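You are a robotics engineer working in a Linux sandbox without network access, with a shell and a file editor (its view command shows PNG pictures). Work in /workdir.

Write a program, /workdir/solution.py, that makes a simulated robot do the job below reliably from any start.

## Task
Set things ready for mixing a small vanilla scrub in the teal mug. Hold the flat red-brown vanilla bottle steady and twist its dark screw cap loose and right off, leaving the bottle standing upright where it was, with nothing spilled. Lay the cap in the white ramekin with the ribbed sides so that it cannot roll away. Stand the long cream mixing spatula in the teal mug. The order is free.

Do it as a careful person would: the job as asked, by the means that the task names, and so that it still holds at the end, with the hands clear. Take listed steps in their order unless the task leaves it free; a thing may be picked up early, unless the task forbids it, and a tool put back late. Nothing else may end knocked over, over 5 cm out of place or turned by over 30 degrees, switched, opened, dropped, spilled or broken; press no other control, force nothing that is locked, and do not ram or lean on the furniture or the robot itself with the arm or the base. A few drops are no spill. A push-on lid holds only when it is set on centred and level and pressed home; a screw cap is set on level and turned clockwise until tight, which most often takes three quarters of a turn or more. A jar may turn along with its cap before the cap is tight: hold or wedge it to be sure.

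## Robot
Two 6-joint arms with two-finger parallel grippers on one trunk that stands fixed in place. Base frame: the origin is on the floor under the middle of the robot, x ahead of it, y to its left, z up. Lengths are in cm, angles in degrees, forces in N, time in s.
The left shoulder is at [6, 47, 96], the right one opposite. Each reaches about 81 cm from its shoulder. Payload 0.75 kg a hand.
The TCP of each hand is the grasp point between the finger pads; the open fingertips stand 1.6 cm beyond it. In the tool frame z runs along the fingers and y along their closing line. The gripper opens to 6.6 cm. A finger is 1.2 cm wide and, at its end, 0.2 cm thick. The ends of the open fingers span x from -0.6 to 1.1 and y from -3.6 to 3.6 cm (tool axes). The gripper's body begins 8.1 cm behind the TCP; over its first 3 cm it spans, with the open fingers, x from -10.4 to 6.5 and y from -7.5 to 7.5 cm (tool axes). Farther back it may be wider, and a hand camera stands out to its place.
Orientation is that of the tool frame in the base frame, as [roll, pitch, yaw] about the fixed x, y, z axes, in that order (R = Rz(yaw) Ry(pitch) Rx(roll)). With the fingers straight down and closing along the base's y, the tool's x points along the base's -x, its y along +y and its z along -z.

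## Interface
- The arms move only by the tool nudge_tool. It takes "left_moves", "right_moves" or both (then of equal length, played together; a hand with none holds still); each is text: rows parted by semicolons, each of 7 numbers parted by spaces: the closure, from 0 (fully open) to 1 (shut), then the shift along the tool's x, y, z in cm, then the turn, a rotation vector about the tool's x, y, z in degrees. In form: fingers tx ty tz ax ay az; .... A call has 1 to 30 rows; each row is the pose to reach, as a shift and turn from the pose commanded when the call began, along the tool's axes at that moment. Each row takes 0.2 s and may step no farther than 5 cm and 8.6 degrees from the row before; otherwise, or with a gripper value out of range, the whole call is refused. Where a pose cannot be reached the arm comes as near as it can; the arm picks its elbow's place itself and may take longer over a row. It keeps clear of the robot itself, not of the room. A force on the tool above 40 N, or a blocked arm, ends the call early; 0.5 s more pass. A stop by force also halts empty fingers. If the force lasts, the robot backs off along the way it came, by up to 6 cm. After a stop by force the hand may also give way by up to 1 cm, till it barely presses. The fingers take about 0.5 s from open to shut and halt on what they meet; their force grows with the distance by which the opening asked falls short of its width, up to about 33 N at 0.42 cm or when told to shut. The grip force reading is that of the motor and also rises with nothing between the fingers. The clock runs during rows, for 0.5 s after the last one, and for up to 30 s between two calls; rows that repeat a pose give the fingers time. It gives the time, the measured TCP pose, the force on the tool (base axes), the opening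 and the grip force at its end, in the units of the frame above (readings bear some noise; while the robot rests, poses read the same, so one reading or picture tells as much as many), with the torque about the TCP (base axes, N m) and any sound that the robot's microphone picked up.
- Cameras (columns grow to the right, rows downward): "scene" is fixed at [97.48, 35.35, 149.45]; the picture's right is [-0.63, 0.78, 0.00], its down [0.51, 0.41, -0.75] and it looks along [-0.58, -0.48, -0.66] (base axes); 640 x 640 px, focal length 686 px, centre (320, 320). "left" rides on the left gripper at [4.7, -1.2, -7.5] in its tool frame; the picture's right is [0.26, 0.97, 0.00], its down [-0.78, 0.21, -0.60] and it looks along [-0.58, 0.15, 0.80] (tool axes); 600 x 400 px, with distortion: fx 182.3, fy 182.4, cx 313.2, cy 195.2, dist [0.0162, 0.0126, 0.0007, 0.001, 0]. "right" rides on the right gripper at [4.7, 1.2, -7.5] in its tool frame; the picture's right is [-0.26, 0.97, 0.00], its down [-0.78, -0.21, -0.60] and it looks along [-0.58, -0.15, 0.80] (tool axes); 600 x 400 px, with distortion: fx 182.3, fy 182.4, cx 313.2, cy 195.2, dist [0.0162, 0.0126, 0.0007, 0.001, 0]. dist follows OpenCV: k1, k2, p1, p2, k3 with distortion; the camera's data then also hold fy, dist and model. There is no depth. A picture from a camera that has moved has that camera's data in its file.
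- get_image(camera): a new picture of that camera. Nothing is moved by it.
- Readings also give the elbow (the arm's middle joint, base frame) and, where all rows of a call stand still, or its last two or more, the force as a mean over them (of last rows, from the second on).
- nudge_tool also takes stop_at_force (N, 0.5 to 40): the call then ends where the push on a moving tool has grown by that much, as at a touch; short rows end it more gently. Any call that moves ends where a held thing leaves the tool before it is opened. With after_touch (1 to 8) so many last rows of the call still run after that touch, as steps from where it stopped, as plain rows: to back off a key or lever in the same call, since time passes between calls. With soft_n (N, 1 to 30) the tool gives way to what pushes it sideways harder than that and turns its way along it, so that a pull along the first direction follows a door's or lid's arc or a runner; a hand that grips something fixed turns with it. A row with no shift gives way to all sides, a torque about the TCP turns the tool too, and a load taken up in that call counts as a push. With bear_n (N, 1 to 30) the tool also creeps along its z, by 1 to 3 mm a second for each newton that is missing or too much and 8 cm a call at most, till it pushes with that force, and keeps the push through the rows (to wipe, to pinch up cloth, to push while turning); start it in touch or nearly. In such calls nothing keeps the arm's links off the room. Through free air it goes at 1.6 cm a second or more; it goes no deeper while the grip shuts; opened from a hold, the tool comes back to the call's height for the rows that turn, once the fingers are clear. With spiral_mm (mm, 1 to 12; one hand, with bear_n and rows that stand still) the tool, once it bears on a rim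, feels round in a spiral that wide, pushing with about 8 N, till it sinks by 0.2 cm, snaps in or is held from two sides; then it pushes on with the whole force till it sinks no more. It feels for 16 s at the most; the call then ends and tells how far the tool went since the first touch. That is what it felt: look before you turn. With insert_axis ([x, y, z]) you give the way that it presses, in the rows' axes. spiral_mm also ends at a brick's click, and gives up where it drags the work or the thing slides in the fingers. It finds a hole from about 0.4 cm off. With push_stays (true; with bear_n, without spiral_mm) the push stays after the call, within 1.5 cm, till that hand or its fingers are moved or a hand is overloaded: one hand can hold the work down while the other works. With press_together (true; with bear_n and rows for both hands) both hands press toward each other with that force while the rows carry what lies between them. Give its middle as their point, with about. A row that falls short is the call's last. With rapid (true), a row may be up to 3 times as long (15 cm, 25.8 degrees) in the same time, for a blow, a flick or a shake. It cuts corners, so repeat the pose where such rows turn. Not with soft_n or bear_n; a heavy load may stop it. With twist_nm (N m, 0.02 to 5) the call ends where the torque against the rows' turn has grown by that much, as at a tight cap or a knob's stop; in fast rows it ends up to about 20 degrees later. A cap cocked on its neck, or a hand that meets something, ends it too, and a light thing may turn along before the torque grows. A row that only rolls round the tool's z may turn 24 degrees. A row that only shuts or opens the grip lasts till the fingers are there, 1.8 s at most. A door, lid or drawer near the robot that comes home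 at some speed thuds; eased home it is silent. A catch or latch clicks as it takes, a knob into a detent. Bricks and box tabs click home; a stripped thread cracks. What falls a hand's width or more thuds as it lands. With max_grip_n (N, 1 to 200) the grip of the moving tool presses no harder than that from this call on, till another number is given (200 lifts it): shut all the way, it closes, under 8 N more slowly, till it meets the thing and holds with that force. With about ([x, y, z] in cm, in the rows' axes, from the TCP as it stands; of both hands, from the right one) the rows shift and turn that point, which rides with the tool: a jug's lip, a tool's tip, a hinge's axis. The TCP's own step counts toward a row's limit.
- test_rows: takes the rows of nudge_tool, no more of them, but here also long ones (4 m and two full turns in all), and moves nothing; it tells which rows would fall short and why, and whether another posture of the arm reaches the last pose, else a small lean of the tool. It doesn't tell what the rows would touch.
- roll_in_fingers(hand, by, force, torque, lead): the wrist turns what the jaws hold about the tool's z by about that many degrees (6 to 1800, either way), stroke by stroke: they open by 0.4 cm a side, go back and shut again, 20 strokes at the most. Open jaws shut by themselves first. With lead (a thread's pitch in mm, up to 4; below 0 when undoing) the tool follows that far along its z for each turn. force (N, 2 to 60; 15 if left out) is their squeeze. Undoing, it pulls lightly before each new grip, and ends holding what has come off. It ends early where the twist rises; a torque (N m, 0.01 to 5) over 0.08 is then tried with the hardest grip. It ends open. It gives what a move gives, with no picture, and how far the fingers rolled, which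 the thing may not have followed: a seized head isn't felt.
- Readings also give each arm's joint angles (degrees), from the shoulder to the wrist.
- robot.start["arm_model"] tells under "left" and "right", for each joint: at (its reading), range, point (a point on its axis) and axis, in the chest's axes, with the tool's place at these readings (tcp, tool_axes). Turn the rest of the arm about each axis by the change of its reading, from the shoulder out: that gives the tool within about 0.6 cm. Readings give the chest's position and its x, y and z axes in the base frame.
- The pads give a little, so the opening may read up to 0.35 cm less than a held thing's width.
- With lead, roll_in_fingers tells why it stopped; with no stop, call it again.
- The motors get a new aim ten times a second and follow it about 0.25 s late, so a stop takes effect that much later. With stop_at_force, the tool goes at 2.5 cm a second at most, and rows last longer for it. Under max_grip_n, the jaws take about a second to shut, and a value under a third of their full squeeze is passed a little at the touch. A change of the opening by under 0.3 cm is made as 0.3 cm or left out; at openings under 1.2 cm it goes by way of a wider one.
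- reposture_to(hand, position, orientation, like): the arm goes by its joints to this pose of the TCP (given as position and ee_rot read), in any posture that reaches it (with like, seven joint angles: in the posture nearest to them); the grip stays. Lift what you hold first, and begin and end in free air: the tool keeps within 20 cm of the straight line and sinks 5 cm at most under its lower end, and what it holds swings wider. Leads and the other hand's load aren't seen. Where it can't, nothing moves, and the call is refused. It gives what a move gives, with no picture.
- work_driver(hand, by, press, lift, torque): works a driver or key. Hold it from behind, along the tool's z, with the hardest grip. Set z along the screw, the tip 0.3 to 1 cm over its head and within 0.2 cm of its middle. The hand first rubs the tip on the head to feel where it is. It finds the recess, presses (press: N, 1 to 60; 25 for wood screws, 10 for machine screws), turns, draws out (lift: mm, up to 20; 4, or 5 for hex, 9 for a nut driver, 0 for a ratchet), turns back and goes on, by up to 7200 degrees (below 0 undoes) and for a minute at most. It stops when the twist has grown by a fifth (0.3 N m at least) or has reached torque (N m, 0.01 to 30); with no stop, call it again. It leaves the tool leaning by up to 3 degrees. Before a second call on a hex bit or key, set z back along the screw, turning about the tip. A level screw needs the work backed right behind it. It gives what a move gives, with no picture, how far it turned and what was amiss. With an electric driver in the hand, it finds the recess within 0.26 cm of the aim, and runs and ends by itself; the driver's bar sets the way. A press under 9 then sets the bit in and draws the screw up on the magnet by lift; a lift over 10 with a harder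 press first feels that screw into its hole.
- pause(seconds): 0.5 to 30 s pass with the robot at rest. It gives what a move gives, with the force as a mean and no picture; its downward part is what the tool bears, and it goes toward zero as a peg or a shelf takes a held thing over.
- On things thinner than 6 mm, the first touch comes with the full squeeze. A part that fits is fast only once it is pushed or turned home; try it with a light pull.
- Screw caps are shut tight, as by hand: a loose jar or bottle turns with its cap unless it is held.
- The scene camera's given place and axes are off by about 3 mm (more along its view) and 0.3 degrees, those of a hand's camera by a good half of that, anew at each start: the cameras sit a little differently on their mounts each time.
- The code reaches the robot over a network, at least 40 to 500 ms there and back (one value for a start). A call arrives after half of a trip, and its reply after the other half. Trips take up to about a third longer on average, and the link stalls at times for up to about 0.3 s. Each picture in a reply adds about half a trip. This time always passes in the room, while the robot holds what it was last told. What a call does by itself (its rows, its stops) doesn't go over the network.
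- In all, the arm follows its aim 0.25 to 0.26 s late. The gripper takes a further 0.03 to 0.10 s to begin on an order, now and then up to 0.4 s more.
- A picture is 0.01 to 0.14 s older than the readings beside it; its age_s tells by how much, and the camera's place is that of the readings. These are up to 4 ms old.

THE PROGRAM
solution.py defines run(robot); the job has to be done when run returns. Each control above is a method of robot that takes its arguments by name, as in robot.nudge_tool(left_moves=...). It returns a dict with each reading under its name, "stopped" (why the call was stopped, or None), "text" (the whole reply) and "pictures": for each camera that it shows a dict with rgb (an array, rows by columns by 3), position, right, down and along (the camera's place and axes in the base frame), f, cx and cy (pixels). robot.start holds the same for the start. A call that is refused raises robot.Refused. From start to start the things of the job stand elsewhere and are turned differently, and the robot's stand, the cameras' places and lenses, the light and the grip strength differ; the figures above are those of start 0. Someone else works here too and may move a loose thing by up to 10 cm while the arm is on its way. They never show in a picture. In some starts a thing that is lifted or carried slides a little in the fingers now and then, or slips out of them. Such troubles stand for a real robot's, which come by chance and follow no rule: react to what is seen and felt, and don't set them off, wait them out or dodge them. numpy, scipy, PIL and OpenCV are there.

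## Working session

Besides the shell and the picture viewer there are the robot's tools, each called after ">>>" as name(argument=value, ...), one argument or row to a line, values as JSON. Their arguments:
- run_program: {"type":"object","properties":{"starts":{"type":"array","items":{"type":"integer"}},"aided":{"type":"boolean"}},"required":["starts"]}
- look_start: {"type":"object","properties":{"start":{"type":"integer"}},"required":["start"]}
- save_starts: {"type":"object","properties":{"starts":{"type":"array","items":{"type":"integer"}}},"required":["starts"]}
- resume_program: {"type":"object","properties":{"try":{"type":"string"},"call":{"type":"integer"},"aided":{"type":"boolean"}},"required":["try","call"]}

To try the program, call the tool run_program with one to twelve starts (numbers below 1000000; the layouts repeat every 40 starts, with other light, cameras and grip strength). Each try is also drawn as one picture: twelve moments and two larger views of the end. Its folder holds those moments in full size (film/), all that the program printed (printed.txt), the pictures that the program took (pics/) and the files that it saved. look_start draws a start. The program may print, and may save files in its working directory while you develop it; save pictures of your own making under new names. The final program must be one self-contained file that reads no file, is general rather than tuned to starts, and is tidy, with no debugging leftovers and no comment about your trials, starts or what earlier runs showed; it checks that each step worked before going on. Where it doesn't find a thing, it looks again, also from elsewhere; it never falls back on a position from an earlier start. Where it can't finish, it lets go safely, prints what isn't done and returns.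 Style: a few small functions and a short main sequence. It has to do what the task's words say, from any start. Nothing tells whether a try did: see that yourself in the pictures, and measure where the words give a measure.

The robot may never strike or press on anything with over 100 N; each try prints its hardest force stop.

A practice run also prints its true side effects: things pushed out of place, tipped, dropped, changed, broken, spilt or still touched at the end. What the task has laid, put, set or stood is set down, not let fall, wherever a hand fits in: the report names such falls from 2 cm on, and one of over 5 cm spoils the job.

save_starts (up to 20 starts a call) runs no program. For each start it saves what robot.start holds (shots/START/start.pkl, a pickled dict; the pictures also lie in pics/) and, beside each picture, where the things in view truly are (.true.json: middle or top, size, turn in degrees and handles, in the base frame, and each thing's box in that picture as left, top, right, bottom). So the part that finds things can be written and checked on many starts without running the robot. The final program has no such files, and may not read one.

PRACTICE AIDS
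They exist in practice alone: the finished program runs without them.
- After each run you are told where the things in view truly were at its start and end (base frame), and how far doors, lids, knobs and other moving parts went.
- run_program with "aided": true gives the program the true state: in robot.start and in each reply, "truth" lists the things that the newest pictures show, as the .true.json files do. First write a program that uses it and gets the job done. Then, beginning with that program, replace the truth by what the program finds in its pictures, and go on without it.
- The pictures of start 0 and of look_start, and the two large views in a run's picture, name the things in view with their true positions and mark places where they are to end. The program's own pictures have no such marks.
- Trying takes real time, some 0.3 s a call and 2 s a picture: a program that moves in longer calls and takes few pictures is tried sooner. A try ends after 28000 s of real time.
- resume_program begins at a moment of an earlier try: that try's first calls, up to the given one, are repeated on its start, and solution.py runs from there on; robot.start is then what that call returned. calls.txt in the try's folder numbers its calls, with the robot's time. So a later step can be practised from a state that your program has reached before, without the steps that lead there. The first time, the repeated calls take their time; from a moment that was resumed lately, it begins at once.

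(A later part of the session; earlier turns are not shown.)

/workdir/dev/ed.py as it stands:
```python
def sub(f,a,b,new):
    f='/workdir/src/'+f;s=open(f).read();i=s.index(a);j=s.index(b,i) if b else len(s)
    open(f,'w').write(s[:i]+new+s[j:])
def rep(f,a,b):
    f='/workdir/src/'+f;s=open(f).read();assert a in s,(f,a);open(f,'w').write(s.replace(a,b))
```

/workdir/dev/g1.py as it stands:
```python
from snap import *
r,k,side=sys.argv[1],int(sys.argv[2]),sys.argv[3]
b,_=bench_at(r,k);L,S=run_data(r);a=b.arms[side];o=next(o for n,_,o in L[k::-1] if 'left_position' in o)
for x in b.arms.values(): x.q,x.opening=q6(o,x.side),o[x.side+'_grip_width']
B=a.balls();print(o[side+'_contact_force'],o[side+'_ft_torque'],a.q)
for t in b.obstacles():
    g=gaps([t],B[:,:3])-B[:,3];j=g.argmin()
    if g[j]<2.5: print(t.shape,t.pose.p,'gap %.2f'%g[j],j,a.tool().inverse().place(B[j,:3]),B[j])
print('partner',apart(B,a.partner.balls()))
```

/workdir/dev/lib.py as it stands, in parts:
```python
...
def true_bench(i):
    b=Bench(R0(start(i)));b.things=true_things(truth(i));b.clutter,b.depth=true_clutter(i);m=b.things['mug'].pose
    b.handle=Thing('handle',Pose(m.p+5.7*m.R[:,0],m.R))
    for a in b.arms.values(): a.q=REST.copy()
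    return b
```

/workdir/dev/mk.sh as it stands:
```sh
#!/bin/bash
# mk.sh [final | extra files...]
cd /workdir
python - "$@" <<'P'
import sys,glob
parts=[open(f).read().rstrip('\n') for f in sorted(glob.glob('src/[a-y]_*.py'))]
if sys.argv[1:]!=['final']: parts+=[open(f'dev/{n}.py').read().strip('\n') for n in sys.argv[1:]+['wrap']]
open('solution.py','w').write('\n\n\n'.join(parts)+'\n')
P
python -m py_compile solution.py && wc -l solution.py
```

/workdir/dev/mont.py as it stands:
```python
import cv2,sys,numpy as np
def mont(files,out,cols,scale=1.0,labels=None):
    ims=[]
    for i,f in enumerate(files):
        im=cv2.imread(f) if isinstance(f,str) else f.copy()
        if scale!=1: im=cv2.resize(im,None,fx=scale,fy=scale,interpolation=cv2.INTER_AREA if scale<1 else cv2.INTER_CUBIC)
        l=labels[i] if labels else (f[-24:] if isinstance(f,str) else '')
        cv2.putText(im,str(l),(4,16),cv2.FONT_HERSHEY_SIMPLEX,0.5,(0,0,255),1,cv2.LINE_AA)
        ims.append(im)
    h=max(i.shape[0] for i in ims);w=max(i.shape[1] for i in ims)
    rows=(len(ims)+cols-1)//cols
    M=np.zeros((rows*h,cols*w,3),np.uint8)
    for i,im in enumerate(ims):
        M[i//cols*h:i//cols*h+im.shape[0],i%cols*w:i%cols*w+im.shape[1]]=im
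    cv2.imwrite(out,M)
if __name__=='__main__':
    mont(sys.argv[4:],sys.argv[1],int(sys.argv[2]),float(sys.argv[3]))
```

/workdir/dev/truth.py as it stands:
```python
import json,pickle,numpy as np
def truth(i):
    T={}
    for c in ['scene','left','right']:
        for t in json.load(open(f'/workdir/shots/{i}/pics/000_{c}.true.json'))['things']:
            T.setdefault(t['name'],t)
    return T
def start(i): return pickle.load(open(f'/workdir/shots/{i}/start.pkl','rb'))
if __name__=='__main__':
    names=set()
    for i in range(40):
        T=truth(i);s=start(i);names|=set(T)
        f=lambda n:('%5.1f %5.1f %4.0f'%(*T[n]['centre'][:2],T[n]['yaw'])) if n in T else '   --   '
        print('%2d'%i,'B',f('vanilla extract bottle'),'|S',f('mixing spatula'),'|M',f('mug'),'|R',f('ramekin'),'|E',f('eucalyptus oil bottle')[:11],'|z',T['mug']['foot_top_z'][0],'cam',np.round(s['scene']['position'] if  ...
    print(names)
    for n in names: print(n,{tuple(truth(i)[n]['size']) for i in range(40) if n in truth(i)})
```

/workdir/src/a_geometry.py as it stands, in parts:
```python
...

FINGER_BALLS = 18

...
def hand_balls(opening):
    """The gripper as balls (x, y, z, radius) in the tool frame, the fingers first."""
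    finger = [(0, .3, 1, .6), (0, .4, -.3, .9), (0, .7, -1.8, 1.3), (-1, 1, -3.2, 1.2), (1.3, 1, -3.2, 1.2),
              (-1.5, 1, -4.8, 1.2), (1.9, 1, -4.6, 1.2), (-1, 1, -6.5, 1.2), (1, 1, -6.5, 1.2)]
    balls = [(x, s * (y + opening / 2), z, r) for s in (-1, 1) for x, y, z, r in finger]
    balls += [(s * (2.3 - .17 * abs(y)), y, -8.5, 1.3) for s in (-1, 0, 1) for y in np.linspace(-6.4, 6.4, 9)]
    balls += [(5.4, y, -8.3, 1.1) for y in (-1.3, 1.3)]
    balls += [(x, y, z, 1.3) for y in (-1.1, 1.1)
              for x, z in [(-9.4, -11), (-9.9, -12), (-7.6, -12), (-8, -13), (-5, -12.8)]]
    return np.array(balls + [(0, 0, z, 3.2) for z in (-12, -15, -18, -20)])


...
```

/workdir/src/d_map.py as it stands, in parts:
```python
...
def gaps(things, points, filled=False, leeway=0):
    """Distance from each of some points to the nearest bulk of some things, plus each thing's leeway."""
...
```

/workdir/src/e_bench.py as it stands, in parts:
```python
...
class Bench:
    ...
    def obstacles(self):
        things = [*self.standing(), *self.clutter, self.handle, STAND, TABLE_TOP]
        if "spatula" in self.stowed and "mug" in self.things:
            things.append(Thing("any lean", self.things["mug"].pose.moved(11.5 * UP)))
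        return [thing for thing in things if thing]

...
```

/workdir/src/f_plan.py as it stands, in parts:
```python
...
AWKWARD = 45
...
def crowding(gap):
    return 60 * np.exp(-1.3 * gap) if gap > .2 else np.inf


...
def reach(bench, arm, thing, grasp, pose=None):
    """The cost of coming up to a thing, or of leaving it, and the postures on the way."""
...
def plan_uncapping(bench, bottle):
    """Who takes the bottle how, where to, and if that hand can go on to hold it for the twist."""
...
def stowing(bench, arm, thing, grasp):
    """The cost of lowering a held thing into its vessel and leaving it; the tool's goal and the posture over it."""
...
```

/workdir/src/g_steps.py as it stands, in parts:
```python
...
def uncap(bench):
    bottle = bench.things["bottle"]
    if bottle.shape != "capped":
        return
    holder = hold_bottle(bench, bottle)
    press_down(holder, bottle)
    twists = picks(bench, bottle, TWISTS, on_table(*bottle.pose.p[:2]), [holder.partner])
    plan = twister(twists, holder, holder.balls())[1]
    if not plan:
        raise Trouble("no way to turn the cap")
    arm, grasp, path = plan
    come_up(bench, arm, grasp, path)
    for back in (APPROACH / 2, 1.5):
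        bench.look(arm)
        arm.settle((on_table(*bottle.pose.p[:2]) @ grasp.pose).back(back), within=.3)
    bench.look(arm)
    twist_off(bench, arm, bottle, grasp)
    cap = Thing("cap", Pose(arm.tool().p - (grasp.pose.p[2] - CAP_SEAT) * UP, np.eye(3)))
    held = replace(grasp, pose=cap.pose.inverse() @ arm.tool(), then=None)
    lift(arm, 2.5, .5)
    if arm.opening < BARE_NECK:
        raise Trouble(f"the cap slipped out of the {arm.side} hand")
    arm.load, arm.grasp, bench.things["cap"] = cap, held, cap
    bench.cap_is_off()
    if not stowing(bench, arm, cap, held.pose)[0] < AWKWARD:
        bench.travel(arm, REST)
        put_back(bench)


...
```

View /workdir/dev/z.png

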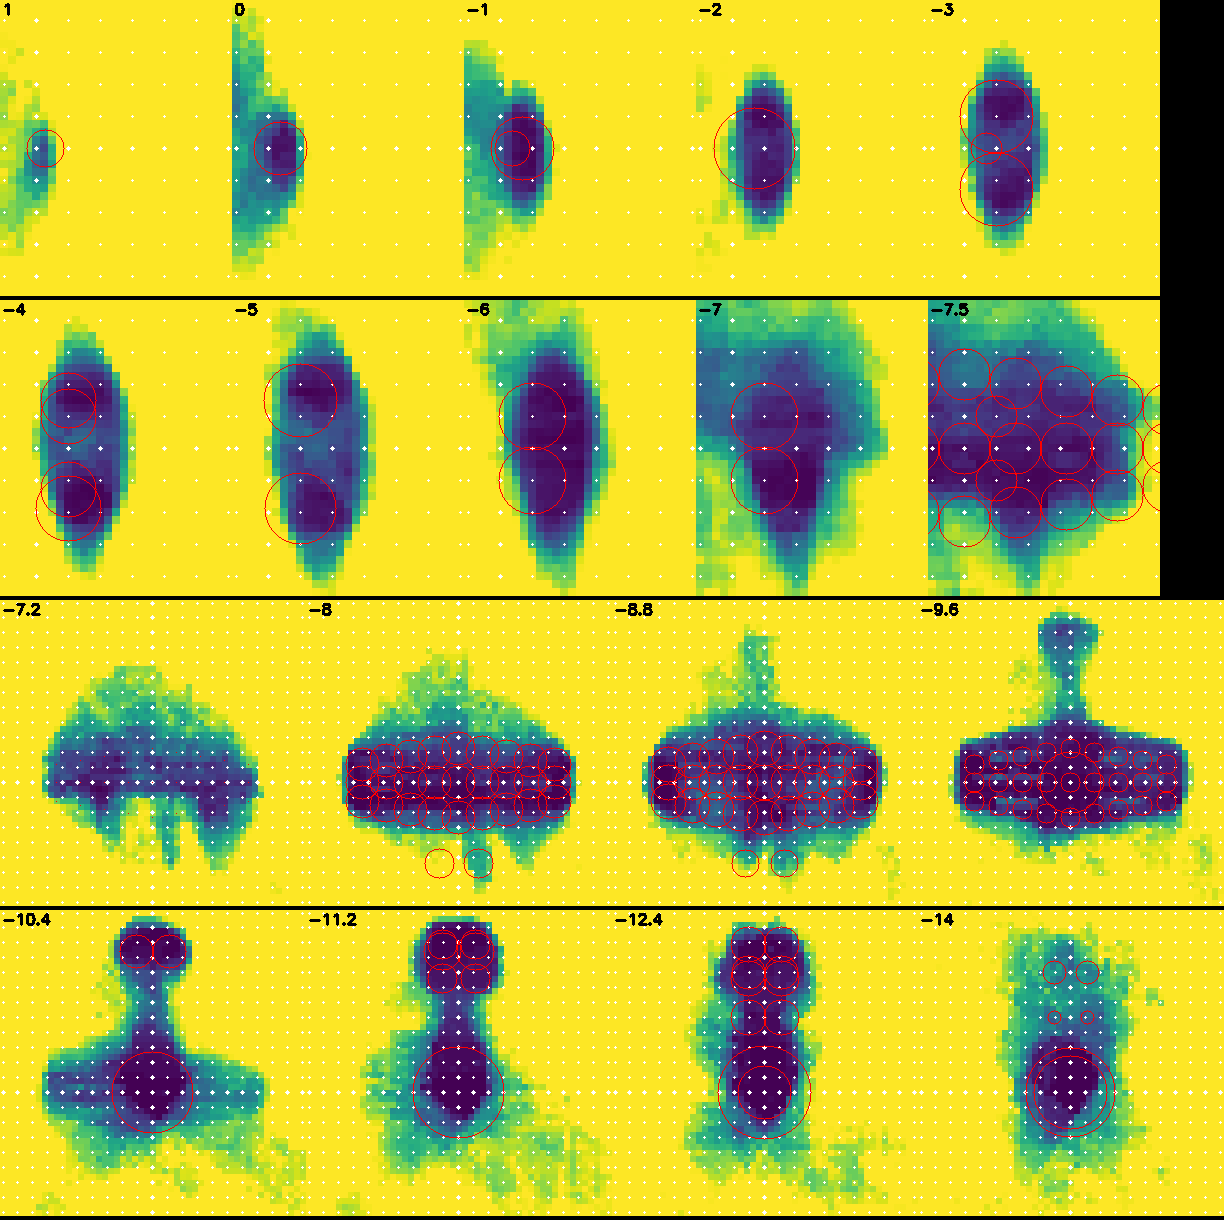

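```bash
cd /workdir/dev; cat > /tmp/e.py <<'E'
import sys;sys.path.insert(0,'/workdir/dev')
from ed import *
rep('a_geometry.py','FINGER_BALLS = 18','FINGER_BALLS = 24')
sub('a_geometry.py','    finger = [(0, .3, 1, .6)','    balls += [(5.4','''    finger = [(0, .3, 1, .6), (0, .4, -.3, .9), (-.7, .9, -1.8, 1), (.7, .9, -1.8, 1), (-1.2, 1.1, -3.2, 1.2),
              (1.3, 1.1, -3.2, 1.2), *[(x, y, z, 1.3) for x in (-1.6, 0, 1.7) for y, z in ((1.4, -4.7), (1.7, -6.4))]]
    balls = [(x, s * (y + opening / 2), z, r) for s in (-1, 1) for x, y, z, r in finger]
    balls += [(s * (2.3 - .17 * abs(y)), y, -8.5, 1.3) for s in (-1, 0, 1) for y in np.linspace(-6.4, 6.4, 9)]
    balls += [(x, y, z, .6) for x in (-1.8, 1.8) for y in (-7, 7) for z in (-7.8, -9.3)]
''')
rep('g_steps.py','''    if not stowing(bench, arm, cap, held.pose)[0] < AWKWARD:
''','''    beside = gaps([bench.things["ramekin"]], holder.balls()[:, :3]).min() < 5
    if beside or stowing(bench, arm, cap, held.pose)[0] > AWKWARD:
''')
E
python /tmp/e.py; cat p1.py p2.py; python g1.py 025_47 38 right
```

```text
from lib import *
import lib
tilt=lambda g:np.degrees(np.arccos(-g.pose.R[2,2]))
for i in (map(int,sys.argv[1:]) if len(sys.argv)>1 else range(40)):
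    b=true_bench(i);T=b.things;t=time.time();out=[]
    lib.note=lambda *a:out.append(a[0])
    try:
        h,g,site,ready=plan_uncapping(b,T['bottle']);out.append('%s w%.1f t%.0f %s %s'%(h.side[0],g.width,tilt(g),T['bottle'].pose.offset_to(site)[[0,1,5]].round().astype(int).tolist(),ready))
        if ready:
            c0,p=reach(b,h,T['bottle'],g,site);hb=h.balls(p[-1],g.width)
            c,(a,tg,path)=twister(picks(b,T['bottle'],TWISTS,on_table(*site.p[:2])),h,hb)
            out.append('hold %.0f q3 %.0f q5 %.0f | twist %.0f t%.0f q3 %.0f q5 %.0f gap %.1f'%(c0,p[:,2].min(),abs(p[:,4]).min(),c,tilt(tg),path[:,2].min(),abs(path[:,4]).min(),apart(a.balls(path,4.5),hb)))
            cap=Thing('cap',site);out.append('cap %.0f'%stowing(b,a,cap,Pose(-9*UP,np.eye(3))@tg.pose)[0])
    except Trouble as e: pass
    print(i,*out,'| %.0fs'%(time.time()-t),flush=True)
from lib import *
for i in map(int,sys.argv[1:]):
    b=true_bench(i);t=time.time();print(i,end=' ')
    try: plan_stowing(b,b.things["spatula"]) or plan_making_way(b,b.things["spatula"])
    except Trouble: pass
[-12.7, -15.3, 11.1] [-0.04, 0.4, 0.27] [ 42.8  54.5  76.7 -82.1 -41.8  54.1]
capped [44.66  4.72 76.  ] gap 0.78 13 [ 0.    3.16 -0.3 ] [41.66  3.21 81.09  0.9 ]
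ramekin [34.79 -0.79 76.  ] gap 0.01 22 [ 1.7   4.16 -4.7 ] [40.4  -1.44 81.14  1.3 ]
table [ 0.  0. 36.] gap 1.93 59 [ 5.4 -1.3 -8.3] [45.57 -6.46 79.03  1.1 ]
partner 33.16419225104927
```

```bash
cd /workdir/dev; export OMP_NUM_THREADS=1 OPENBLAS_NUM_THREADS=1; (timeout 570 python p1.py $(seq 0 19) > /tmp/p1a.txt 2>&1 &  timeout 570 python p1.py $(seq 20 39) > /tmp/p1b.txt 2>&1; wait); cat /tmp/p1a.txt /tmp/p1b.txt
```

```text
0 plan_uncapping 59.6 l w4.6 t60 [0, 0, 0] True hold 15 q3 63 q5 39 | twist 36 t48 q3 42 q5 19 gap 1.2 cap 42 | 0s
1 plan_uncapping 75.7 l w2.5 t75 [0, 0, 0] True hold 42 q3 98 q5 55 | twist 25 t20 q3 40 q5 61 gap 0.9 cap 40 | 2s
2 plan_uncapping 119.0 l w4.6 t25 [-4, 3, 0] False | 28s
3 plan_uncapping 35.9 r w4.6 t60 [0, 0, 0] True hold 15 q3 60 q5 40 | twist 15 t20 q3 65 q5 46 gap 1.2 cap 17 | 1s
4 plan_uncapping 143.0 l w4.6 t25 [-9, -6, 0] False | 21s
5 plan_uncapping 149.8 l w2.2 t25 [-4, 1, 0] False | 37s
6 plan_uncapping 110.1 l w4.6 t68 [-2, -1, -30] True hold 19 q3 100 q5 47 | twist 19 t35 q3 60 q5 31 gap 1.2 cap inf | 46s
7 plan_uncapping 117.0 l w2.5 t25 [2, 2, 0] False | 26s
8 plan_uncapping 71.3 l w2.5 t52 [0, 0, 0] True hold 39 q3 86 q5 34 | twist 23 t20 q3 44 q5 52 gap 0.9 cap 18 | 1s
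9 plan_uncapping 169.2 l w2.5 t25 [-19, 4, 30] False | 64s
10 plan_uncapping 150.4 r w2.5 t0 [-3, 14, 0] False | 43s
11 plan_uncapping 126.1 l w4.6 t60 [-5, -7, -30] True hold 15 q3 95 q5 44 | twist 23 t20 q3 44 q5 53 gap 1.2 cap inf | 34s
12 plan_uncapping 179.1 r w2.2 t45 [-14, 14, 0] False | 38s
13 plan_uncapping 58.8 r w4.6 t68 [0, 0, 0] True hold 20 q3 103 q5 43 | twist 31 t48 q3 43 q5 20 gap 1.1 cap 27 | 1s
14 plan_uncapping 20.6 r w2.5 t60 [0, 0, 0] True hold 3 q3 91 q5 30 | twist 13 t20 q3 57 q5 48 gap 1.3 cap 18 | 1s
15 plan_uncapping 67.3 r w4.6 t80 [0, 0, 0] True hold 26 q3 80 q5 40 | twist 32 t20 q3 38 q5 61 gap 0.8 cap 17 | 0s
16 plan_uncapping 63.0 r w4.6 t68 [0, 0, 0] True hold 38 q3 80 q5 34 | twist 19 t35 q3 46 q5 34 gap 1.1 cap 23 | 1s
17 plan_uncapping 38.5 r w2.5 t52 [0, 0, 0] True hold 13 q3 42 q5 81 | twist 18 t20 q3 54 q5 54 gap 1.0 cap 17 | 1s
18 plan_uncapping 36.5 r w4.6 t60 [0, 0, 0] True hold 15 q3 94 q5 46 | twist 16 t20 q3 64 q5 46 gap 1.2 cap 17 | 1s
19 plan_uncapping 136.2 l w4.6 t25 [-3, 0, 0] False | 31s
20 plan_uncapping 23.5 r w2.5 t60 [0, 0, 0] True hold 6 q3 52 q5 27 | twist 13 t20 q3 56 q5 49 gap 1.4 cap 18 | 1s
21 plan_uncapping 144.0 l w4.6 t25 [-12, -1, 0] False | 32s
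22 plan_uncapping 175.1 l w2.2 t45 [-12, -3, 30] False | 15s
23 plan_uncapping 78.5 l w2.5 t52 [0, 0, 0] True hold 39 q3 87 q5 14 | twist 29 t48 q3 52 q5 32 gap 0.7 cap 28 | 2s
24 plan_uncapping 89.7 l w2.5 t52 [1, 1, -30] True hold 1 q3 61 q5 56 | twist 24 t20 q3 44 q5 56 gap 0.9 cap inf | 17s
25 plan_uncapping 114.0 l w2.5 t52 [2, -8, 0] True hold 3 q3 59 q5 43 | twist 30 t35 q3 40 q5 32 gap 0.8 cap 22 | 17s
26 plan_uncapping 132.6 l w2.5 t50 [-6, -7, 0] False | 34s
27 plan_uncapping 157.7 l w2.5 t60 [-13, -7, -60] True hold 5 q3 86 q5 50 | twist 21 t20 q3 44 q5 57 gap 1.2 cap 17 | 27s
28 plan_uncapping 113.7 l w4.6 t80 [0, 0, 0] True hold 54 q3 82 q5 43 | twist 48 t20 q3 35 q5 61 gap 0.7 cap 22 | 8s
29 plan_uncapping 162.0 l w2.2 t45 [2, 8, -30] False | 16s
30 plan_uncapping 24.5 l w2.5 t60 [0, 0, 0] True hold 8 q3 72 q5 79 | twist 12 t20 q3 64 q5 50 gap 1.5 cap 22 | 1s
31 plan_uncapping 91.5 l w4.6 t68 [0, 0, 0] True hold 26 q3 82 q5 26 | twist 60 t48 q3 33 q5 19 gap 1.3 cap 32 | 8s
32 plan_uncapping 100.9 r w4.6 t60 [-2, 2, 0] True hold 17 q3 53 q5 70 | twist 19 t20 q3 44 q5 59 gap 1.1 cap 17 | 15s
33 plan_uncapping 33.9 r w2.5 t75 [0, 0, 0] True hold 21 q3 58 q5 25 | twist 9 t0 q3 67 q5 70 gap 1.5 cap 12 | 1s
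34 plan_uncapping 57.9 r w4.6 t80 [0, 0, 0] True hold 26 q3 71 q5 42 | twist 23 t20 q3 49 q5 57 gap 0.9 cap 17 | 1s
35 plan_uncapping 151.0 l w2.5 t50 [-12, -7, 0] False | 70s
36 plan_uncapping 67.4 l w2.5 t60 [0, 0, 0] True hold 41 q3 97 q5 41 | twist 21 t20 q3 40 q5 59 gap 1.2 cap inf | 0s
37 plan_uncapping 45.4 r w4.6 t75 [0, 0, 0] True hold 23 q3 73 q5 26 | twist 15 t0 q3 71 q5 68 gap 1.1 cap 12 | 1s
38 plan_uncapping 111.0 l w4.6 t60 [-7, -1, -30] True hold 15 q3 109 q5 54 | twist 16 t20 q3 47 q5 57 gap 1.2 cap 17 | 23s
39 plan_uncapping 124.0 l w2.5 t25 [-4, 3, -30] False | 43s
```

```bash
cd /workdir/dev; cat > p3.py <<'E'
from lib import *
import lib
lib.note=lambda *a:None
for i in map(int,sys.argv[1:]):
    b=true_bench(i);T=b.things
    h,g,site,ready=plan_uncapping(b,T['bottle']);c0,p=reach(b,h,T['bottle'],g,site);B=h.balls(p,g.opening);n=len(B)//len(p);o=[]
    for t in b.obstacles():
        if t is T['bottle']: continue
        gp=gaps([t],B[:,:3])-B[:,3];j=gp.argmin()
        if gp[j]<1.2: o.append('%s %.2f step%d %s'%(t.shape,gp[j],j//n,hand_balls(g.opening)[j%n] if j%n<n-16 else 'arm'))
    print(i,'%.0f'%c0,o,flush=True)
E
python p3.py 1 8 15 16 23 28 31 34 36
```

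```text
1 42 ['ramekin 0.28 step1 [ 1.7  -4.15 -4.7   1.3 ]', 'vial 0.37 step0 [ 1.8  7.  -9.3  0.6]']
8 39 ['vial 0.33 step1 [ 1.8  7.  -7.8  0.6]']
15 26 ['table 1.12 step2 [ 5.4 -1.3 -8.3  1.1]']
16 38 ['ramekin 0.65 step2 [ 1.8  7.  -7.8  0.6]', 'spatula 1.10 step2 [ 5.4 -1.3 -8.3  1.1]']
23 39 ['ramekin 0.84 step2 [ 1.7   4.45 -6.4   1.3 ]']
28 54 ['ramekin 0.28 step2 [ 1.7 -5.  -6.4  1.3]', 'table 1.12 step2 [ 5.4 -1.3 -8.3  1.1]']
31 26 ['ramekin 1.12 step0 [ 5.4 -1.3 -8.3  1.1]']
34 26 ['table 1.12 step2 [ 5.4 -1.3 -8.3  1.1]']
36 41 ['vial 0.30 step1 [ 1.8  7.  -9.3  0.6]']
```

```bash
cd /workdir/dev; cat > /tmp/e.py <<'E'
import sys;sys.path.insert(0,'/workdir/dev')
from ed import *
rep('f_plan.py','return 60 * np.exp(-1.3 * gap) if gap > .2 else np.inf','return 60 * np.exp(-1.3 * gap) + 150 * max(.6 - gap, 0) if gap > .2 else np.inf')
E
python /tmp/e.py; export OMP_NUM_THREADS=1 OPENBLAS_NUM_THREADS=1; (timeout 570 python p1.py 1 8 15 23 25 28 36 2 5 7 19 32 > /tmp/p1a.txt 2>&1 &  timeout 570 python p2.py $(seq 0 39) > /tmp/p2.txt 2>&1; wait); cat /tmp/p1a.txt; sed 's/np.float64//g' /tmp/p2.txt
```

```text
1 plan_uncapping 89.4 l w2.5 t52 [-1, -1, -30] True hold 3 q3 69 q5 61 | twist 20 t20 q3 44 q5 57 gap 1.0 cap 40 | 10s
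8 plan_uncapping 111.8 l w2.5 t52 [0, 0, 0] True hold 79 q3 86 q5 34 | twist 23 t20 q3 44 q5 52 gap 0.9 cap 18 | 17s
15 plan_uncapping 75.0 r w4.6 t80 [0, 0, 0] True hold 26 q3 80 q5 40 | twist 32 t20 q3 38 q5 61 gap 0.8 cap 17 | 1s
23 plan_uncapping 94.7 r w4.6 t60 [0, 0, 0] True hold 15 q3 111 q5 29 | twist 73 t48 q3 31 q5 20 gap 1.2 cap 26 | 12s
25 plan_uncapping 122.2 l w2.5 t52 [2, -8, 0] True hold 3 q3 59 q5 43 | twist 30 t35 q3 40 q5 32 gap 0.8 cap 22 | 27s
28 plan_uncapping 146.2 l w4.6 t60 [-2, -2, -30] True hold 22 q3 55 q5 49 | twist 21 t20 q3 42 q5 55 gap 1.1 cap 22 | 13s
36 plan_uncapping 88.8 l w2.5 t52 [-3, -1, 0] True hold 1 q3 99 q5 33 | twist 25 t20 q3 44 q5 53 gap 0.9 cap inf | 8s
2 plan_uncapping 119.0 l w4.6 t25 [-4, 3, 0] False | 31s
5 plan_uncapping 153.1 l w2.2 t25 [-4, 1, 0] False | 38s
7 plan_uncapping 117.0 l w2.5 t25 [2, 2, 0] False | 28s
19 plan_uncapping 136.2 l w4.6 t25 [-3, 0, 0] False | 30s
32 plan_uncapping 100.9 r w4.6 t60 [-2, 2, 0] True hold 17 q3 53 q5 70 | twist 19 t20 q3 44 q5 59 gap 1.1 cap 17 | 14s
0 plan_stowing 97.6 spatula ('left', (3.0), (20.0), None, array([ -1., -12., -89.]))
1 plan_stowing 10.2 spatula ('left', (-4.0), (0.0), None, None)
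2 plan_stowing 15.5 spatula ('left', (-3.0), (20.0), None, None)
3 plan_stowing 64.3 spatula ('left', (-5.0), (20.0), None, array([-6., -0., 30.]))
4 plan_stowing 49.8 spatula ('left', (-3.0), (40.0), None, array([ -5.,  -2., -30.]))
5 plan_stowing 23.1 spatula ('left', (-3.0), (30.0), None, array([ -2.,   1., -30.]))
6 plan_stowing 29.1 spatula ('left', (-4.0), (0.0), None, None)
7 plan_stowing 83.5 spatula ('left', (-3.0), (30.0), None, array([  -8.,    3., -120.]))
8 plan_stowing 4.8 spatula ('left', (-4.0), (0.0), None, None)
9 plan_stowing 12.6 spatula ('left', (-6.0), (20.0), None, None)
10 plan_stowing 35.8 spatula ('right', (-8.0), (30.0), None, None)
11 plan_stowing 9.0 spatula ('left', (-6.0), (30.0), None, None)
12 plan_stowing 17.9 spatula ('left', (-4.0), (0.0), None, array([-2.,  3., 30.]))
13 plan_stowing 35.5 spatula ('left', (-3.0), (20.0), None, None)
14 plan_stowing 57.3 spatula ('left', (-0.0), (30.0), None, array([ -3.,  -1., -30.]))
15 plan_stowing 50.3 spatula ('left', (-4.0), (0.0), None, array([-11., -16.,   0.]))
16 plan_stowing 4.8 spatula ('right', (-5.0), (20.0), None, None)
17 plan_stowing 58.6 spatula ('left', (-3.0), (40.0), ((18.0), (0.0)), array([ 1., -2., 30.]))
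18 plan_stowing 15.2 spatula ('left', (-7.0), (0.0), None, None)
19 plan_stowing 9.2 spatula ('left', (-5.0), (20.0), None, None)
20 plan_stowing 9.4 spatula ('left', (-7.0), (40.0), None, None)
21 plan_stowing 18.1 spatula ('left', (-6.0), (20.0), None, None)
22 plan_stowing 64.8 spatula ('left', (3.0), (20.0), None, array([ -2.,  -7., -30.]))
23 plan_stowing 61.9 spatula ('left', (-3.0), (20.0), None, array([  -8.,    4., -150.]))
24 plan_stowing 47.9 spatula ('left', (-4.0), (0.0), None, array([-0.,  0., 30.]))
25 plan_stowing 97.0 spatula ('left', (-2.0), (40.0), None, array([-20.,   8., -90.]))
26 plan_stowing 59.6 spatula ('left', (-3.0), (20.0), None, array([ 2., -9., -0.]))
27 plan_stowing 4.2 spatula ('left', (-5.0), (40.0), None, None)
28 plan_stowing 164.1 spatula ('left', (-5.0), (40.0), ((-50.0), (5.0)), None)
29 plan_stowing 317.0 spatula ('left', (-2.0), (30.0), ((18.0), (0.0)), array([ -4.,  -7., -30.]))
30 plan_stowing 12.5 spatula ('right', (-8.0), (40.0), None, None)
31 plan_stowing 71.8 spatula ('left', (-2.0), (30.0), None, array([ -9., -11., -60.]))
32 plan_stowing 242.2 spatula ('left', (-4.0), (20.0), ((-50.0), (3.0)), array([-15., -17., -89.]))
33 plan_stowing 74.0 spatula ('left', (1.0), (20.0), None, array([-0.,  1., 30.]))
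34 plan_stowing 36.0 spatula ('right', (-8.0), (40.0), None, None)
35 plan_stowing 3.0 spatula ('right', (-5.0), (30.0), None, None)
36 plan_stowing 3.4 spatula ('left', (-4.0), (0.0), None, None)
37 plan_stowing 16.4 spatula ('left', (-8.0), (40.0), None, None)
38 plan_stowing 45.7 spatula ('left', (-6.0), (0.0), None, None)
39 plan_stowing inf spatula None
plan_making_way 87.10383673971313 [-4.5 -3.3  0.   0.   0.   0. ]
```

```bash
cd /workdir; bash dev/mk.sh
```

```text
1719 solution.py
```

>>> run_program(
  starts=[53,54,55,56,57,58,59,60,61],
  aided=true,
)

```text
start 53: the program ran to its end; ended at 541 s after 278 calls; force stops 0; side effects: none; picture: runs/026_start53/film.png
truly, at the start (base frame, cm): vanilla extract bottle middle [43.7, -2.7, 81.1], turned -63.0 degrees; vanilla cap middle [43.7, -2.7, 85.8], turned -63.0 degrees; table ramekin top [33.0, 5.9, 76.8], turned -162.0 degrees; mixing spatula middle [46.2, 8.1, 76.2], turned 142.0 degrees; mug middle [57.8, -4.8, 80.7], turned 8.0 degrees; lid middle [48.8, 24.0, 83.4], turned -25.0 degrees; ramekin middle [33.0, 5.9, 78.3], turned -162.0 degrees; eucalyptus oil bottle middle [48.8, 24.0, 80.0], turned -25.0 degrees; gift jar lid middle [60.5, 18.0, 81.1], turned -45.0 degrees; gift jar lid middle [57.6, 31.5, 81.1], turned -5.0 degrees; small gift jar middle [60.5, 18.0, 78.8], turned -45.0 degrees; small gift jar middle [57.6, 31.5, 78.8], turned -5.0 degrees
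truly, at the end (base frame, cm): vanilla extract bottle middle [43.9, -2.7, 81.1], turned -64.0 degrees; vanilla cap middle [33.0, 4.3, 77.5], turned 145.0 degrees; table ramekin top [33.1, 5.9, 76.8], turned -162.0 degrees; mixing spatula middle [57.1, -6.7, 83.9], turned 122.0 degrees; mug middle [57.8, -4.8, 80.7], turned 8.0 degrees; lid middle [48.8, 24.0, 83.4], turned -25.0 degrees; eucalyptus oil bottle middle [48.8, 24.0, 80.0], turned -25.0 degrees; gift jar lid middle [57.6, 31.5, 81.1], turned -5.0 degrees; small gift jar middle [57.6, 31.5, 78.8], turned -5.0 degrees; ramekin middle [33.1, 5.9, 78.3], turned -162.0 degrees; gift jar lid middle [60.5, 18.0, 81.1], turned -45.0 degrees; small gift jar middle [60.5, 18.0, 78.8], turned -45.0 degrees
truly, parts that move: dial turns from 0 (shut) to 355 (open) degrees: 0 at the start, 0 to 0 on the way, 0 at the end
Trouble: the spatula is no longer where it was
Trouble: the mug is no longer where it was
Trouble: the mug is no longer where it was
Done.

start 54: the program ran to its end; ended at 388 s after 225 calls; force stops 0; side effects: none; picture: runs/026_start54/film.png
truly, at the start (base frame, cm): vanilla extract bottle middle [42.2, 4.2, 81.1], turned -103.0 degrees; vanilla cap middle [42.2, 4.2, 85.8], turned -103.0 degrees; table ramekin top [33.1, 12.7, 76.8], turned 33.0 degrees; mixing spatula middle [51.0, 10.1, 76.2], turned 119.0 degrees; mug middle [58.8, -13.8, 80.7], turned -59.0 degrees; lid middle [48.8, 24.1, 83.4], turned -25.0 degrees; eucalyptus oil bottle middle [48.8, 24.1, 80.0], turned -25.0 degrees; ramekin middle [33.1, 12.7, 78.3], turned 33.0 degrees; gift jar lid middle [57.6, 31.5, 81.1], turned -5.0 degrees; gift jar lid middle [60.5, 18.1, 81.1],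 turned -45.0 degrees; small gift jar middle [57.6, 31.5, 78.8], turned -5.0 degrees; small gift jar middle [60.5, 18.1, 78.8], turned -45.0 degrees; lid middle [71.8, 13.1, 83.4], turned -60.0 degrees; dial middle [67.2, 42.5, 80.8], turned to 0.0 degrees (shut 0.0, open 355.0); tea tree oil bottle middle [71.8, 13.1, 80.0], turned -60.0 degrees; kitchen timer middle [67.2, 42.5, 77.7], turned -20.0 degrees
truly, at the end (base frame, cm): vanilla extract bottle middle [42.1, 4.7, 81.1], turned -104.0 degrees; vanilla cap middle [32.5, 12.0, 77.5], turned 69.0 degrees; table ramekin top [33.1, 12.7, 76.8], turned 33.0 degrees; mixing spatula middle [56.1, -13.1, 83.9], turned 23.0 degrees; mug middle [58.8, -13.8, 80.7], turned -59.0 degrees; lid middle [48.8, 24.1, 83.4], turned -25.0 degrees; eucalyptus oil bottle middle [48.8, 24.1, 80.0], turned -25.0 degrees; ramekin middle [33.1, 12.7, 78.3], turned 33.0 degrees; gift jar lid middle [57.6, 31.5, 81.1], turned -5.0 degrees; small gift jar middle [57.6, 31.5, 78.8], turned -5.0 degrees; gift jar lid middle [60.5, 18.1, 81.1], turned -45.0 degrees; small gift jar middle [60.5, 18.1, 78.8], turned -45.0 degrees
truly, parts that move: dial turns from 0 (shut) to 355 (open) degrees: 0 at the start, 0 to 0 on the way, 0 at the end
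Trouble: the spatula is no longer where it was
Done.

start 55: the program ran to its end; ended at 405 s after 229 calls; force stops 1, the hardest at 44 N; side effects: none; picture: runs/026_start55/film.png
truly, at the start (base frame, cm): vanilla extract bottle middle [52.3, 3.3, 81.1], turned -31.0 degrees; vanilla cap middle [52.3, 3.3, 85.8], turned -31.0 degrees; table ramekin top [37.7, 11.8, 76.8], turned -96.0 degrees; mixing spatula middle [51.1, 13.2, 76.2], turned -51.0 degrees; mug middle [56.0, -16.0, 80.7], turned -165.0 degrees; lid middle [48.8, 24.0, 83.4], turned -25.0 degrees; ramekin middle [37.7, 11.8, 78.3], turned -96.0 degrees; eucalyptus oil bottle middle [48.8, 24.0, 80.0], turned -25.0 degrees; gift jar lid middle [60.5, 18.0, 81.1], turned -45.0 degrees; gift jar lid middle [57.6, 31.5, 81.1], turned -5.0 degrees; small gift jar middle [60.5, 18.0, 78.8], turned -45.0 degrees; small gift jar middle [57.6, 31.5, 78.8], turned -5.0 degrees
truly, at the end (base frame, cm): vanilla extract bottle middle [52.4, 3.4, 81.1], turned -31.0 degrees; vanilla cap middle [37.3, 11.6, 77.5], turned 119.0 degrees; table ramekin top [37.7, 11.8, 76.8], turned -96.0 degrees; mixing spatula middle [58.2, -13.6, 83.9], turned -101.0 degrees; mug middle [56.0, -16.0, 80.7], turned -165.0 degrees; lid middle [48.8, 24.0, 83.4], turned -25.0 degrees; eucalyptus oil bottle middle [48.8, 24.0, 80.0], turned -25.0 degrees; ramekin middle [37.7, 11.8, 78.3], turned -96.0 degrees; gift jar lid middle [57.6, 31.5, 81.1], turned -5.0 degrees; small gift jar middle [57.6, 31.5, 78.8], turned -5.0 degrees; gift jar lid middle [60.5, 18.0, 81.1], turned -45.0 degrees; small gift jar middle [60.5, 18.0, 78.8], turned -45.0 degrees
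truly, parts that move: dial turns from 0 (shut) to 355 (open) degrees: 0 at the start, 0 to 0 on the way, 0 at the end
Trouble: the right arm was stopped: stopped in row 1 (right hand): the force on the tool passed its limit at 44 N (the readings are from after the stop); the commanded pose is now the measured one
Done.

start 56: the program ran to its end; ended at 264 s after 169 calls; force stops 0; side effects: none; picture: runs/026_start56/film.png
truly, at the start (base frame, cm): vanilla extract bottle middle [47.1, 5.2, 81.1], turned -61.0 degrees; vanilla cap middle [47.1, 5.2, 85.8], turned -61.0 degrees; table ramekin top [33.2, 9.8, 76.8], turned 71.0 degrees; mixing spatula middle [46.5, -1.4, 76.2], turned -11.0 degrees; mug middle [34.0, -15.7, 80.7], turned 6.0 degrees; ramekin middle [33.2, 9.8, 78.3], turned 71.0 degrees; gift jar lid middle [60.5, -5.0, 81.1], turned -90.0 degrees; lid middle [56.5, 7.5, 83.4], turned -70.0 degrees; lid middle [65.0, -16.5, 83.4], turned -105.0 degrees; small gift jar middle [60.5, -5.0, 78.8], turned -90.0 degrees; eucalyptus oil bottle middle [56.5, 7.5, 80.0], turned -70.0 degrees; tea tree oil bottle middle [65.0, -16.5, 80.0], turned -105.0 degrees; lid middle [68.5, -23.5, 83.4], turned -80.0 degrees; lavender oil bottle middle [68.5, -23.5, 80.0], turned -80.0 degrees
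truly, at the end (base frame, cm): vanilla extract bottle middle [47.4, 5.7, 81.1], turned -61.0 degrees; vanilla cap middle [32.6, 10.6, 77.5], turned 49.0 degrees; table ramekin top [33.1, 10.1, 76.8], turned 70.0 degrees; mixing spatula middle [31.5, -17.7, 83.9], turned 68.0 degrees; mug middle [34.0, -15.7, 80.7], turned 6.0 degrees; ramekin middle [33.1, 10.1, 78.3], turned 70.0 degrees; lid middle [56.5, 7.5, 83.4], turned -70.0 degrees; lid middle [65.0, -16.5, 83.4], turned -105.0 degrees; lid middle [68.5, -23.5, 83.4], turned -80.0 degrees; eucalyptus oil bottle middle [56.5, 7.5, 80.0], turned -70.0 degrees; metal screw band middle [63.5, -40.1, 76.8], turned -60.0 degrees; tea tree oil bottle middle [65.0, -16.5, 80.0], turned -105.0 degrees; flat metal lid middle [63.5, -40.2, 76.1], turned -76.0 degrees; gift jar lid middle [60.5, -5.0, 81.1], turned -90.0 degrees
truly, parts that move: dial turns from 0 (shut) to 355 (open) degrees: 0 at the start, 0 to 0 on the way, 0 at the end
Done.

start 57: the program ran to its end; ended at 307 s after 182 calls; force stops 0; side effects: none; picture: runs/026_start57/film.png
truly, at the start (base frame, cm): vanilla extract bottle middle [43.1, -1.6, 81.1], turned 129.0 degrees; vanilla cap middle [43.1, -1.6, 85.8], turned 129.0 degrees; table ramekin top [34.9, 6.2, 76.8], turned 127.0 degrees; mixing spatula middle [50.9, 7.2, 76.2], turned 54.0 degrees; mug middle [61.5, -19.6, 80.7], turned -4.0 degrees; ramekin middle [34.9, 6.2, 78.3], turned 127.0 degrees; lid middle [48.8, 24.0, 83.4], turned -25.0 degrees; eucalyptus oil bottle middle [48.8, 24.0, 80.0], turned -25.0 degrees; gift jar lid middle [60.5, 18.0, 81.1], turned -45.0 degrees; small gift jar middle [60.5, 18.0, 78.8], turned -45.0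 degrees
truly, at the end (base frame, cm): vanilla extract bottle middle [43.4, -1.5, 81.1], turned 126.0 degrees; vanilla cap middle [34.6, 6.3, 77.5], turned -166.0 degrees; table ramekin top [34.9, 6.2, 76.8], turned 127.0 degrees; mixing spatula middle [57.9, -18.7, 83.8], turned -19.0 degrees; mug middle [61.5, -19.6, 80.7], turned -4.0 degrees; lid middle [48.8, 24.0, 83.4], turned -25.0 degrees; eucalyptus oil bottle middle [48.8, 24.0, 80.0], turned -25.0 degrees; gift jar lid middle [57.6, 31.5, 81.1], turned -5.0 degrees; ramekin middle [34.9, 6.2, 78.3], turned 127.0 degrees; small gift jar middle [57.6, 31.5, 78.8], turned -5.0 degrees; gift jar lid middle [60.5, 18.0, 81.1], turned -45.0 degrees; small gift jar middle [60.5, 18.0, 78.8], turned -45.0 degrees
truly, parts that move: dial turns from 0 (shut) to 355 (open) degrees: 0 at the start, 0 to 0 on the way, 0 at the end
Done.

start 58: the program ran to its end; ended at 271 s after 161 calls; force stops 0; side effects: none; picture: runs/026_start58/film.png
truly, at the start (base frame, cm): vanilla extract bottle middle [36.8, 0.8, 81.1], turned 8.0 degrees; vanilla cap middle [36.8, 0.8, 85.8], turned 8.0 degrees; table ramekin top [30.4, 9.1, 76.8], turned -11.0 degrees; mixing spatula middle [42.6, 19.5, 76.2], turned 137.0 degrees; mug middle [58.3, -1.8, 80.7], turned 155.0 degrees; lid middle [48.8, 24.1, 83.4], turned -25.0 degrees; eucalyptus oil bottle middle [48.8, 24.1, 80.0], turned -25.0 degrees; ramekin middle [30.4, 9.1, 78.3], turned -11.0 degrees; gift jar lid middle [57.6, 31.5, 81.1], turned -5.0 degrees; gift jar lid middle [60.5, 18.1, 81.1], turned -45.0 degrees; small gift jar middle [57.6, 31.5, 78.8], turned -5.0 degrees; small gift jar middle [60.5, 18.1, 78.8], turned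 -45.0 degrees; lid middle [71.8, 13.1, 83.4], turned -60.0 degrees
truly, at the end (base frame, cm): vanilla extract bottle middle [36.8, 0.8, 81.1], turned 9.0 degrees; vanilla cap middle [30.4, 7.6, 77.5], turned -157.0 degrees; table ramekin top [30.4, 9.0, 76.8], turned -11.0 degrees; mixing spatula middle [61.8, -3.2, 83.9], turned 158.0 degrees; mug middle [58.3, -1.8, 80.7], turned 155.0 degrees; lid middle [48.8, 24.1, 83.4], turned -25.0 degrees; eucalyptus oil bottle middle [48.8, 24.1, 80.0], turned -25.0 degrees; gift jar lid middle [57.6, 31.5, 81.1], turned -5.0 degrees; ramekin middle [30.4, 9.0, 78.3], turned -11.0 degrees; small gift jar middle [57.6, 31.5, 78.8], turned -5.0 degrees; gift jar lid middle [60.5, 18.1, 81.1], turned -45.0 degrees; small gift jar middle [60.5, 18.1, 78.8], turned -45.0 degrees
truly, parts that move: dial turns from 0 (shut) to 355 (open) degrees: 0 at the start, 0 to 0 on the way, 0 at the end
Done.

start 59: the program ran to its end; ended at 437 s after 228 calls; force stops 0; side effects: none; picture: runs/026_start59/film.png
truly, at the start (base frame, cm): vanilla extract bottle middle [56.2, 10.7, 81.1], turned 61.0 degrees; vanilla cap middle [56.2, 10.7, 85.8], turned 61.0 degrees; table ramekin top [34.0, 9.3, 76.8], turned -73.0 degrees; mixing spatula middle [44.9, 21.0, 76.2], turned 98.0 degrees; mug middle [59.6, -11.6, 80.7], turned 21.0 degrees; ramekin middle [34.0, 9.3, 78.3], turned -73.0 degrees; lid middle [48.8, 31.1, 83.4], turned -25.0 degrees; eucalyptus oil bottle middle [48.8, 31.1, 80.0], turned -25.0 degrees; gift jar lid middle [60.4, 25.1, 81.1], turned -45.0 degrees; small gift jar middle [60.4, 25.1, 78.8], turned -45.0 degrees; gift jar lid middle [57.6, 38.6, 81.1], turned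 -5.0 degrees
truly, at the end (base frame, cm): vanilla extract bottle middle [56.4, 10.6, 81.1], turned 60.0 degrees; vanilla cap middle [34.5, 9.7, 77.5], turned -55.0 degrees; table ramekin top [34.0, 9.4, 76.8], turned -72.0 degrees; mixing spatula middle [56.7, -10.7, 83.9], turned -47.0 degrees; mug middle [59.6, -11.7, 80.7], turned 20.0 degrees; lid middle [48.8, 31.1, 83.4], turned -25.0 degrees; eucalyptus oil bottle middle [48.8, 31.1, 80.0], turned -25.0 degrees; ramekin middle [34.0, 9.4, 78.3], turned -72.0 degrees; gift jar lid middle [57.6, 38.6, 81.1], turned -5.0 degrees; gift jar lid middle [60.4, 25.1, 81.1], turned -45.0 degrees; small gift jar middle [57.6, 38.6, 78.8], turned -5.0 degrees; small gift jar middle [60.4, 25.1, 78.8], turned -45.0 degrees
Trouble: no way to put the bottle back
Done.

start 60: the program ran to its end; ended at 232 s after 158 calls; force stops 0; side effects: none; picture: runs/026_start60/film.png
truly, at the start (base frame, cm): vanilla extract bottle middle [48.4, 12.6, 81.1], turned -102.0 degrees; vanilla cap middle [48.4, 12.6, 85.8], turned -102.0 degrees; table ramekin top [33.3, 18.7, 76.8], turned -8.0 degrees; mixing spatula middle [42.8, 31.2, 76.2], turned -77.0 degrees; mug middle [63.8, 12.4, 80.7], turned 116.0 degrees; lid middle [48.8, 38.2, 83.4], turned -25.0 degrees; ramekin middle [33.3, 18.7, 78.3], turned -8.0 degrees; eucalyptus oil bottle middle [48.8, 38.2, 80.0], turned -25.0 degrees; gift jar lid middle [60.5, 32.2, 81.1], turned -45.0 degrees; gift jar lid middle [57.6, 45.6, 81.1], turned -5.0 degrees; small gift jar middle [60.5, 32.2, 78.8], turned -45.0 degrees
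truly, at the end (base frame, cm): vanilla extract bottle middle [48.4, 13.0, 81.1], turned -102.0 degrees; vanilla cap middle [34.2, 17.8, 77.5], turned 128.0 degrees; table ramekin top [33.3, 18.7, 76.8], turned -8.0 degrees; mixing spatula middle [63.7, 12.6, 83.9], turned -61.0 degrees; mug middle [63.8, 12.4, 80.7], turned 116.0 degrees; lid middle [48.8, 38.2, 83.4], turned -25.0 degrees; ramekin middle [33.3, 18.7, 78.3], turned -8.0 degrees; eucalyptus oil bottle middle [48.8, 38.2, 80.0], turned -25.0 degrees; gift jar lid middle [60.5, 32.2, 81.1], turned -45.0 degrees; small gift jar middle [60.5, 32.2, 78.8], turned -45.0 degrees
Done.

start 61: the program ran to its end; ended at 353 s after 214 calls; force stops 0; side effects: none; picture: runs/026_start61/film.png
truly, at the start (base frame, cm): vanilla extract bottle middle [53.2, 6.4, 81.1], turned 51.0 degrees; vanilla cap middle [53.2, 6.4, 85.8], turned 51.0 degrees; table ramekin top [30.1, 4.7, 76.8], turned -53.0 degrees; mixing spatula middle [43.1, 15.7, 76.2], turned 130.0 degrees; mug middle [49.2, -13.8, 80.7], turned -138.0 degrees; ramekin middle [30.1, 4.7, 78.3], turned -53.0 degrees; lid middle [48.8, 24.1, 83.4], turned -25.0 degrees; eucalyptus oil bottle middle [48.8, 24.1, 80.0], turned -25.0 degrees; gift jar lid middle [60.5, 18.1, 81.1], turned -45.0 degrees; gift jar lid middle [57.6, 31.5, 81.1], turned -5.0 degrees; small gift jar middle [60.5, 18.1, 78.8], turned -45.0 degrees; small gift jar middle [57.6, 31.5, 78.8], turned -5.0 degrees
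truly, at the end (base frame, cm): vanilla extract bottle middle [53.5, 6.3, 81.1], turned 50.0 degrees; vanilla cap middle [29.9, 5.6, 77.5], turned -60.0 degrees; table ramekin top [30.1, 4.7, 76.8], turned -53.0 degrees; mixing spatula middle [52.0, -13.9, 83.9], turned 133.0 degrees; mug middle [49.2, -13.8, 80.7], turned -138.0 degrees; lid middle [48.8, 24.1, 83.4], turned -25.0 degrees; eucalyptus oil bottle middle [48.8, 24.1, 80.0], turned -25.0 degrees; ramekin middle [30.1, 4.7, 78.3], turned -53.0 degrees
truly, parts that move: dial turns from 0 (shut) to 355 (open) degrees: 0 at the start, 0 to 0 on the way, 0 at the end
Done.
```

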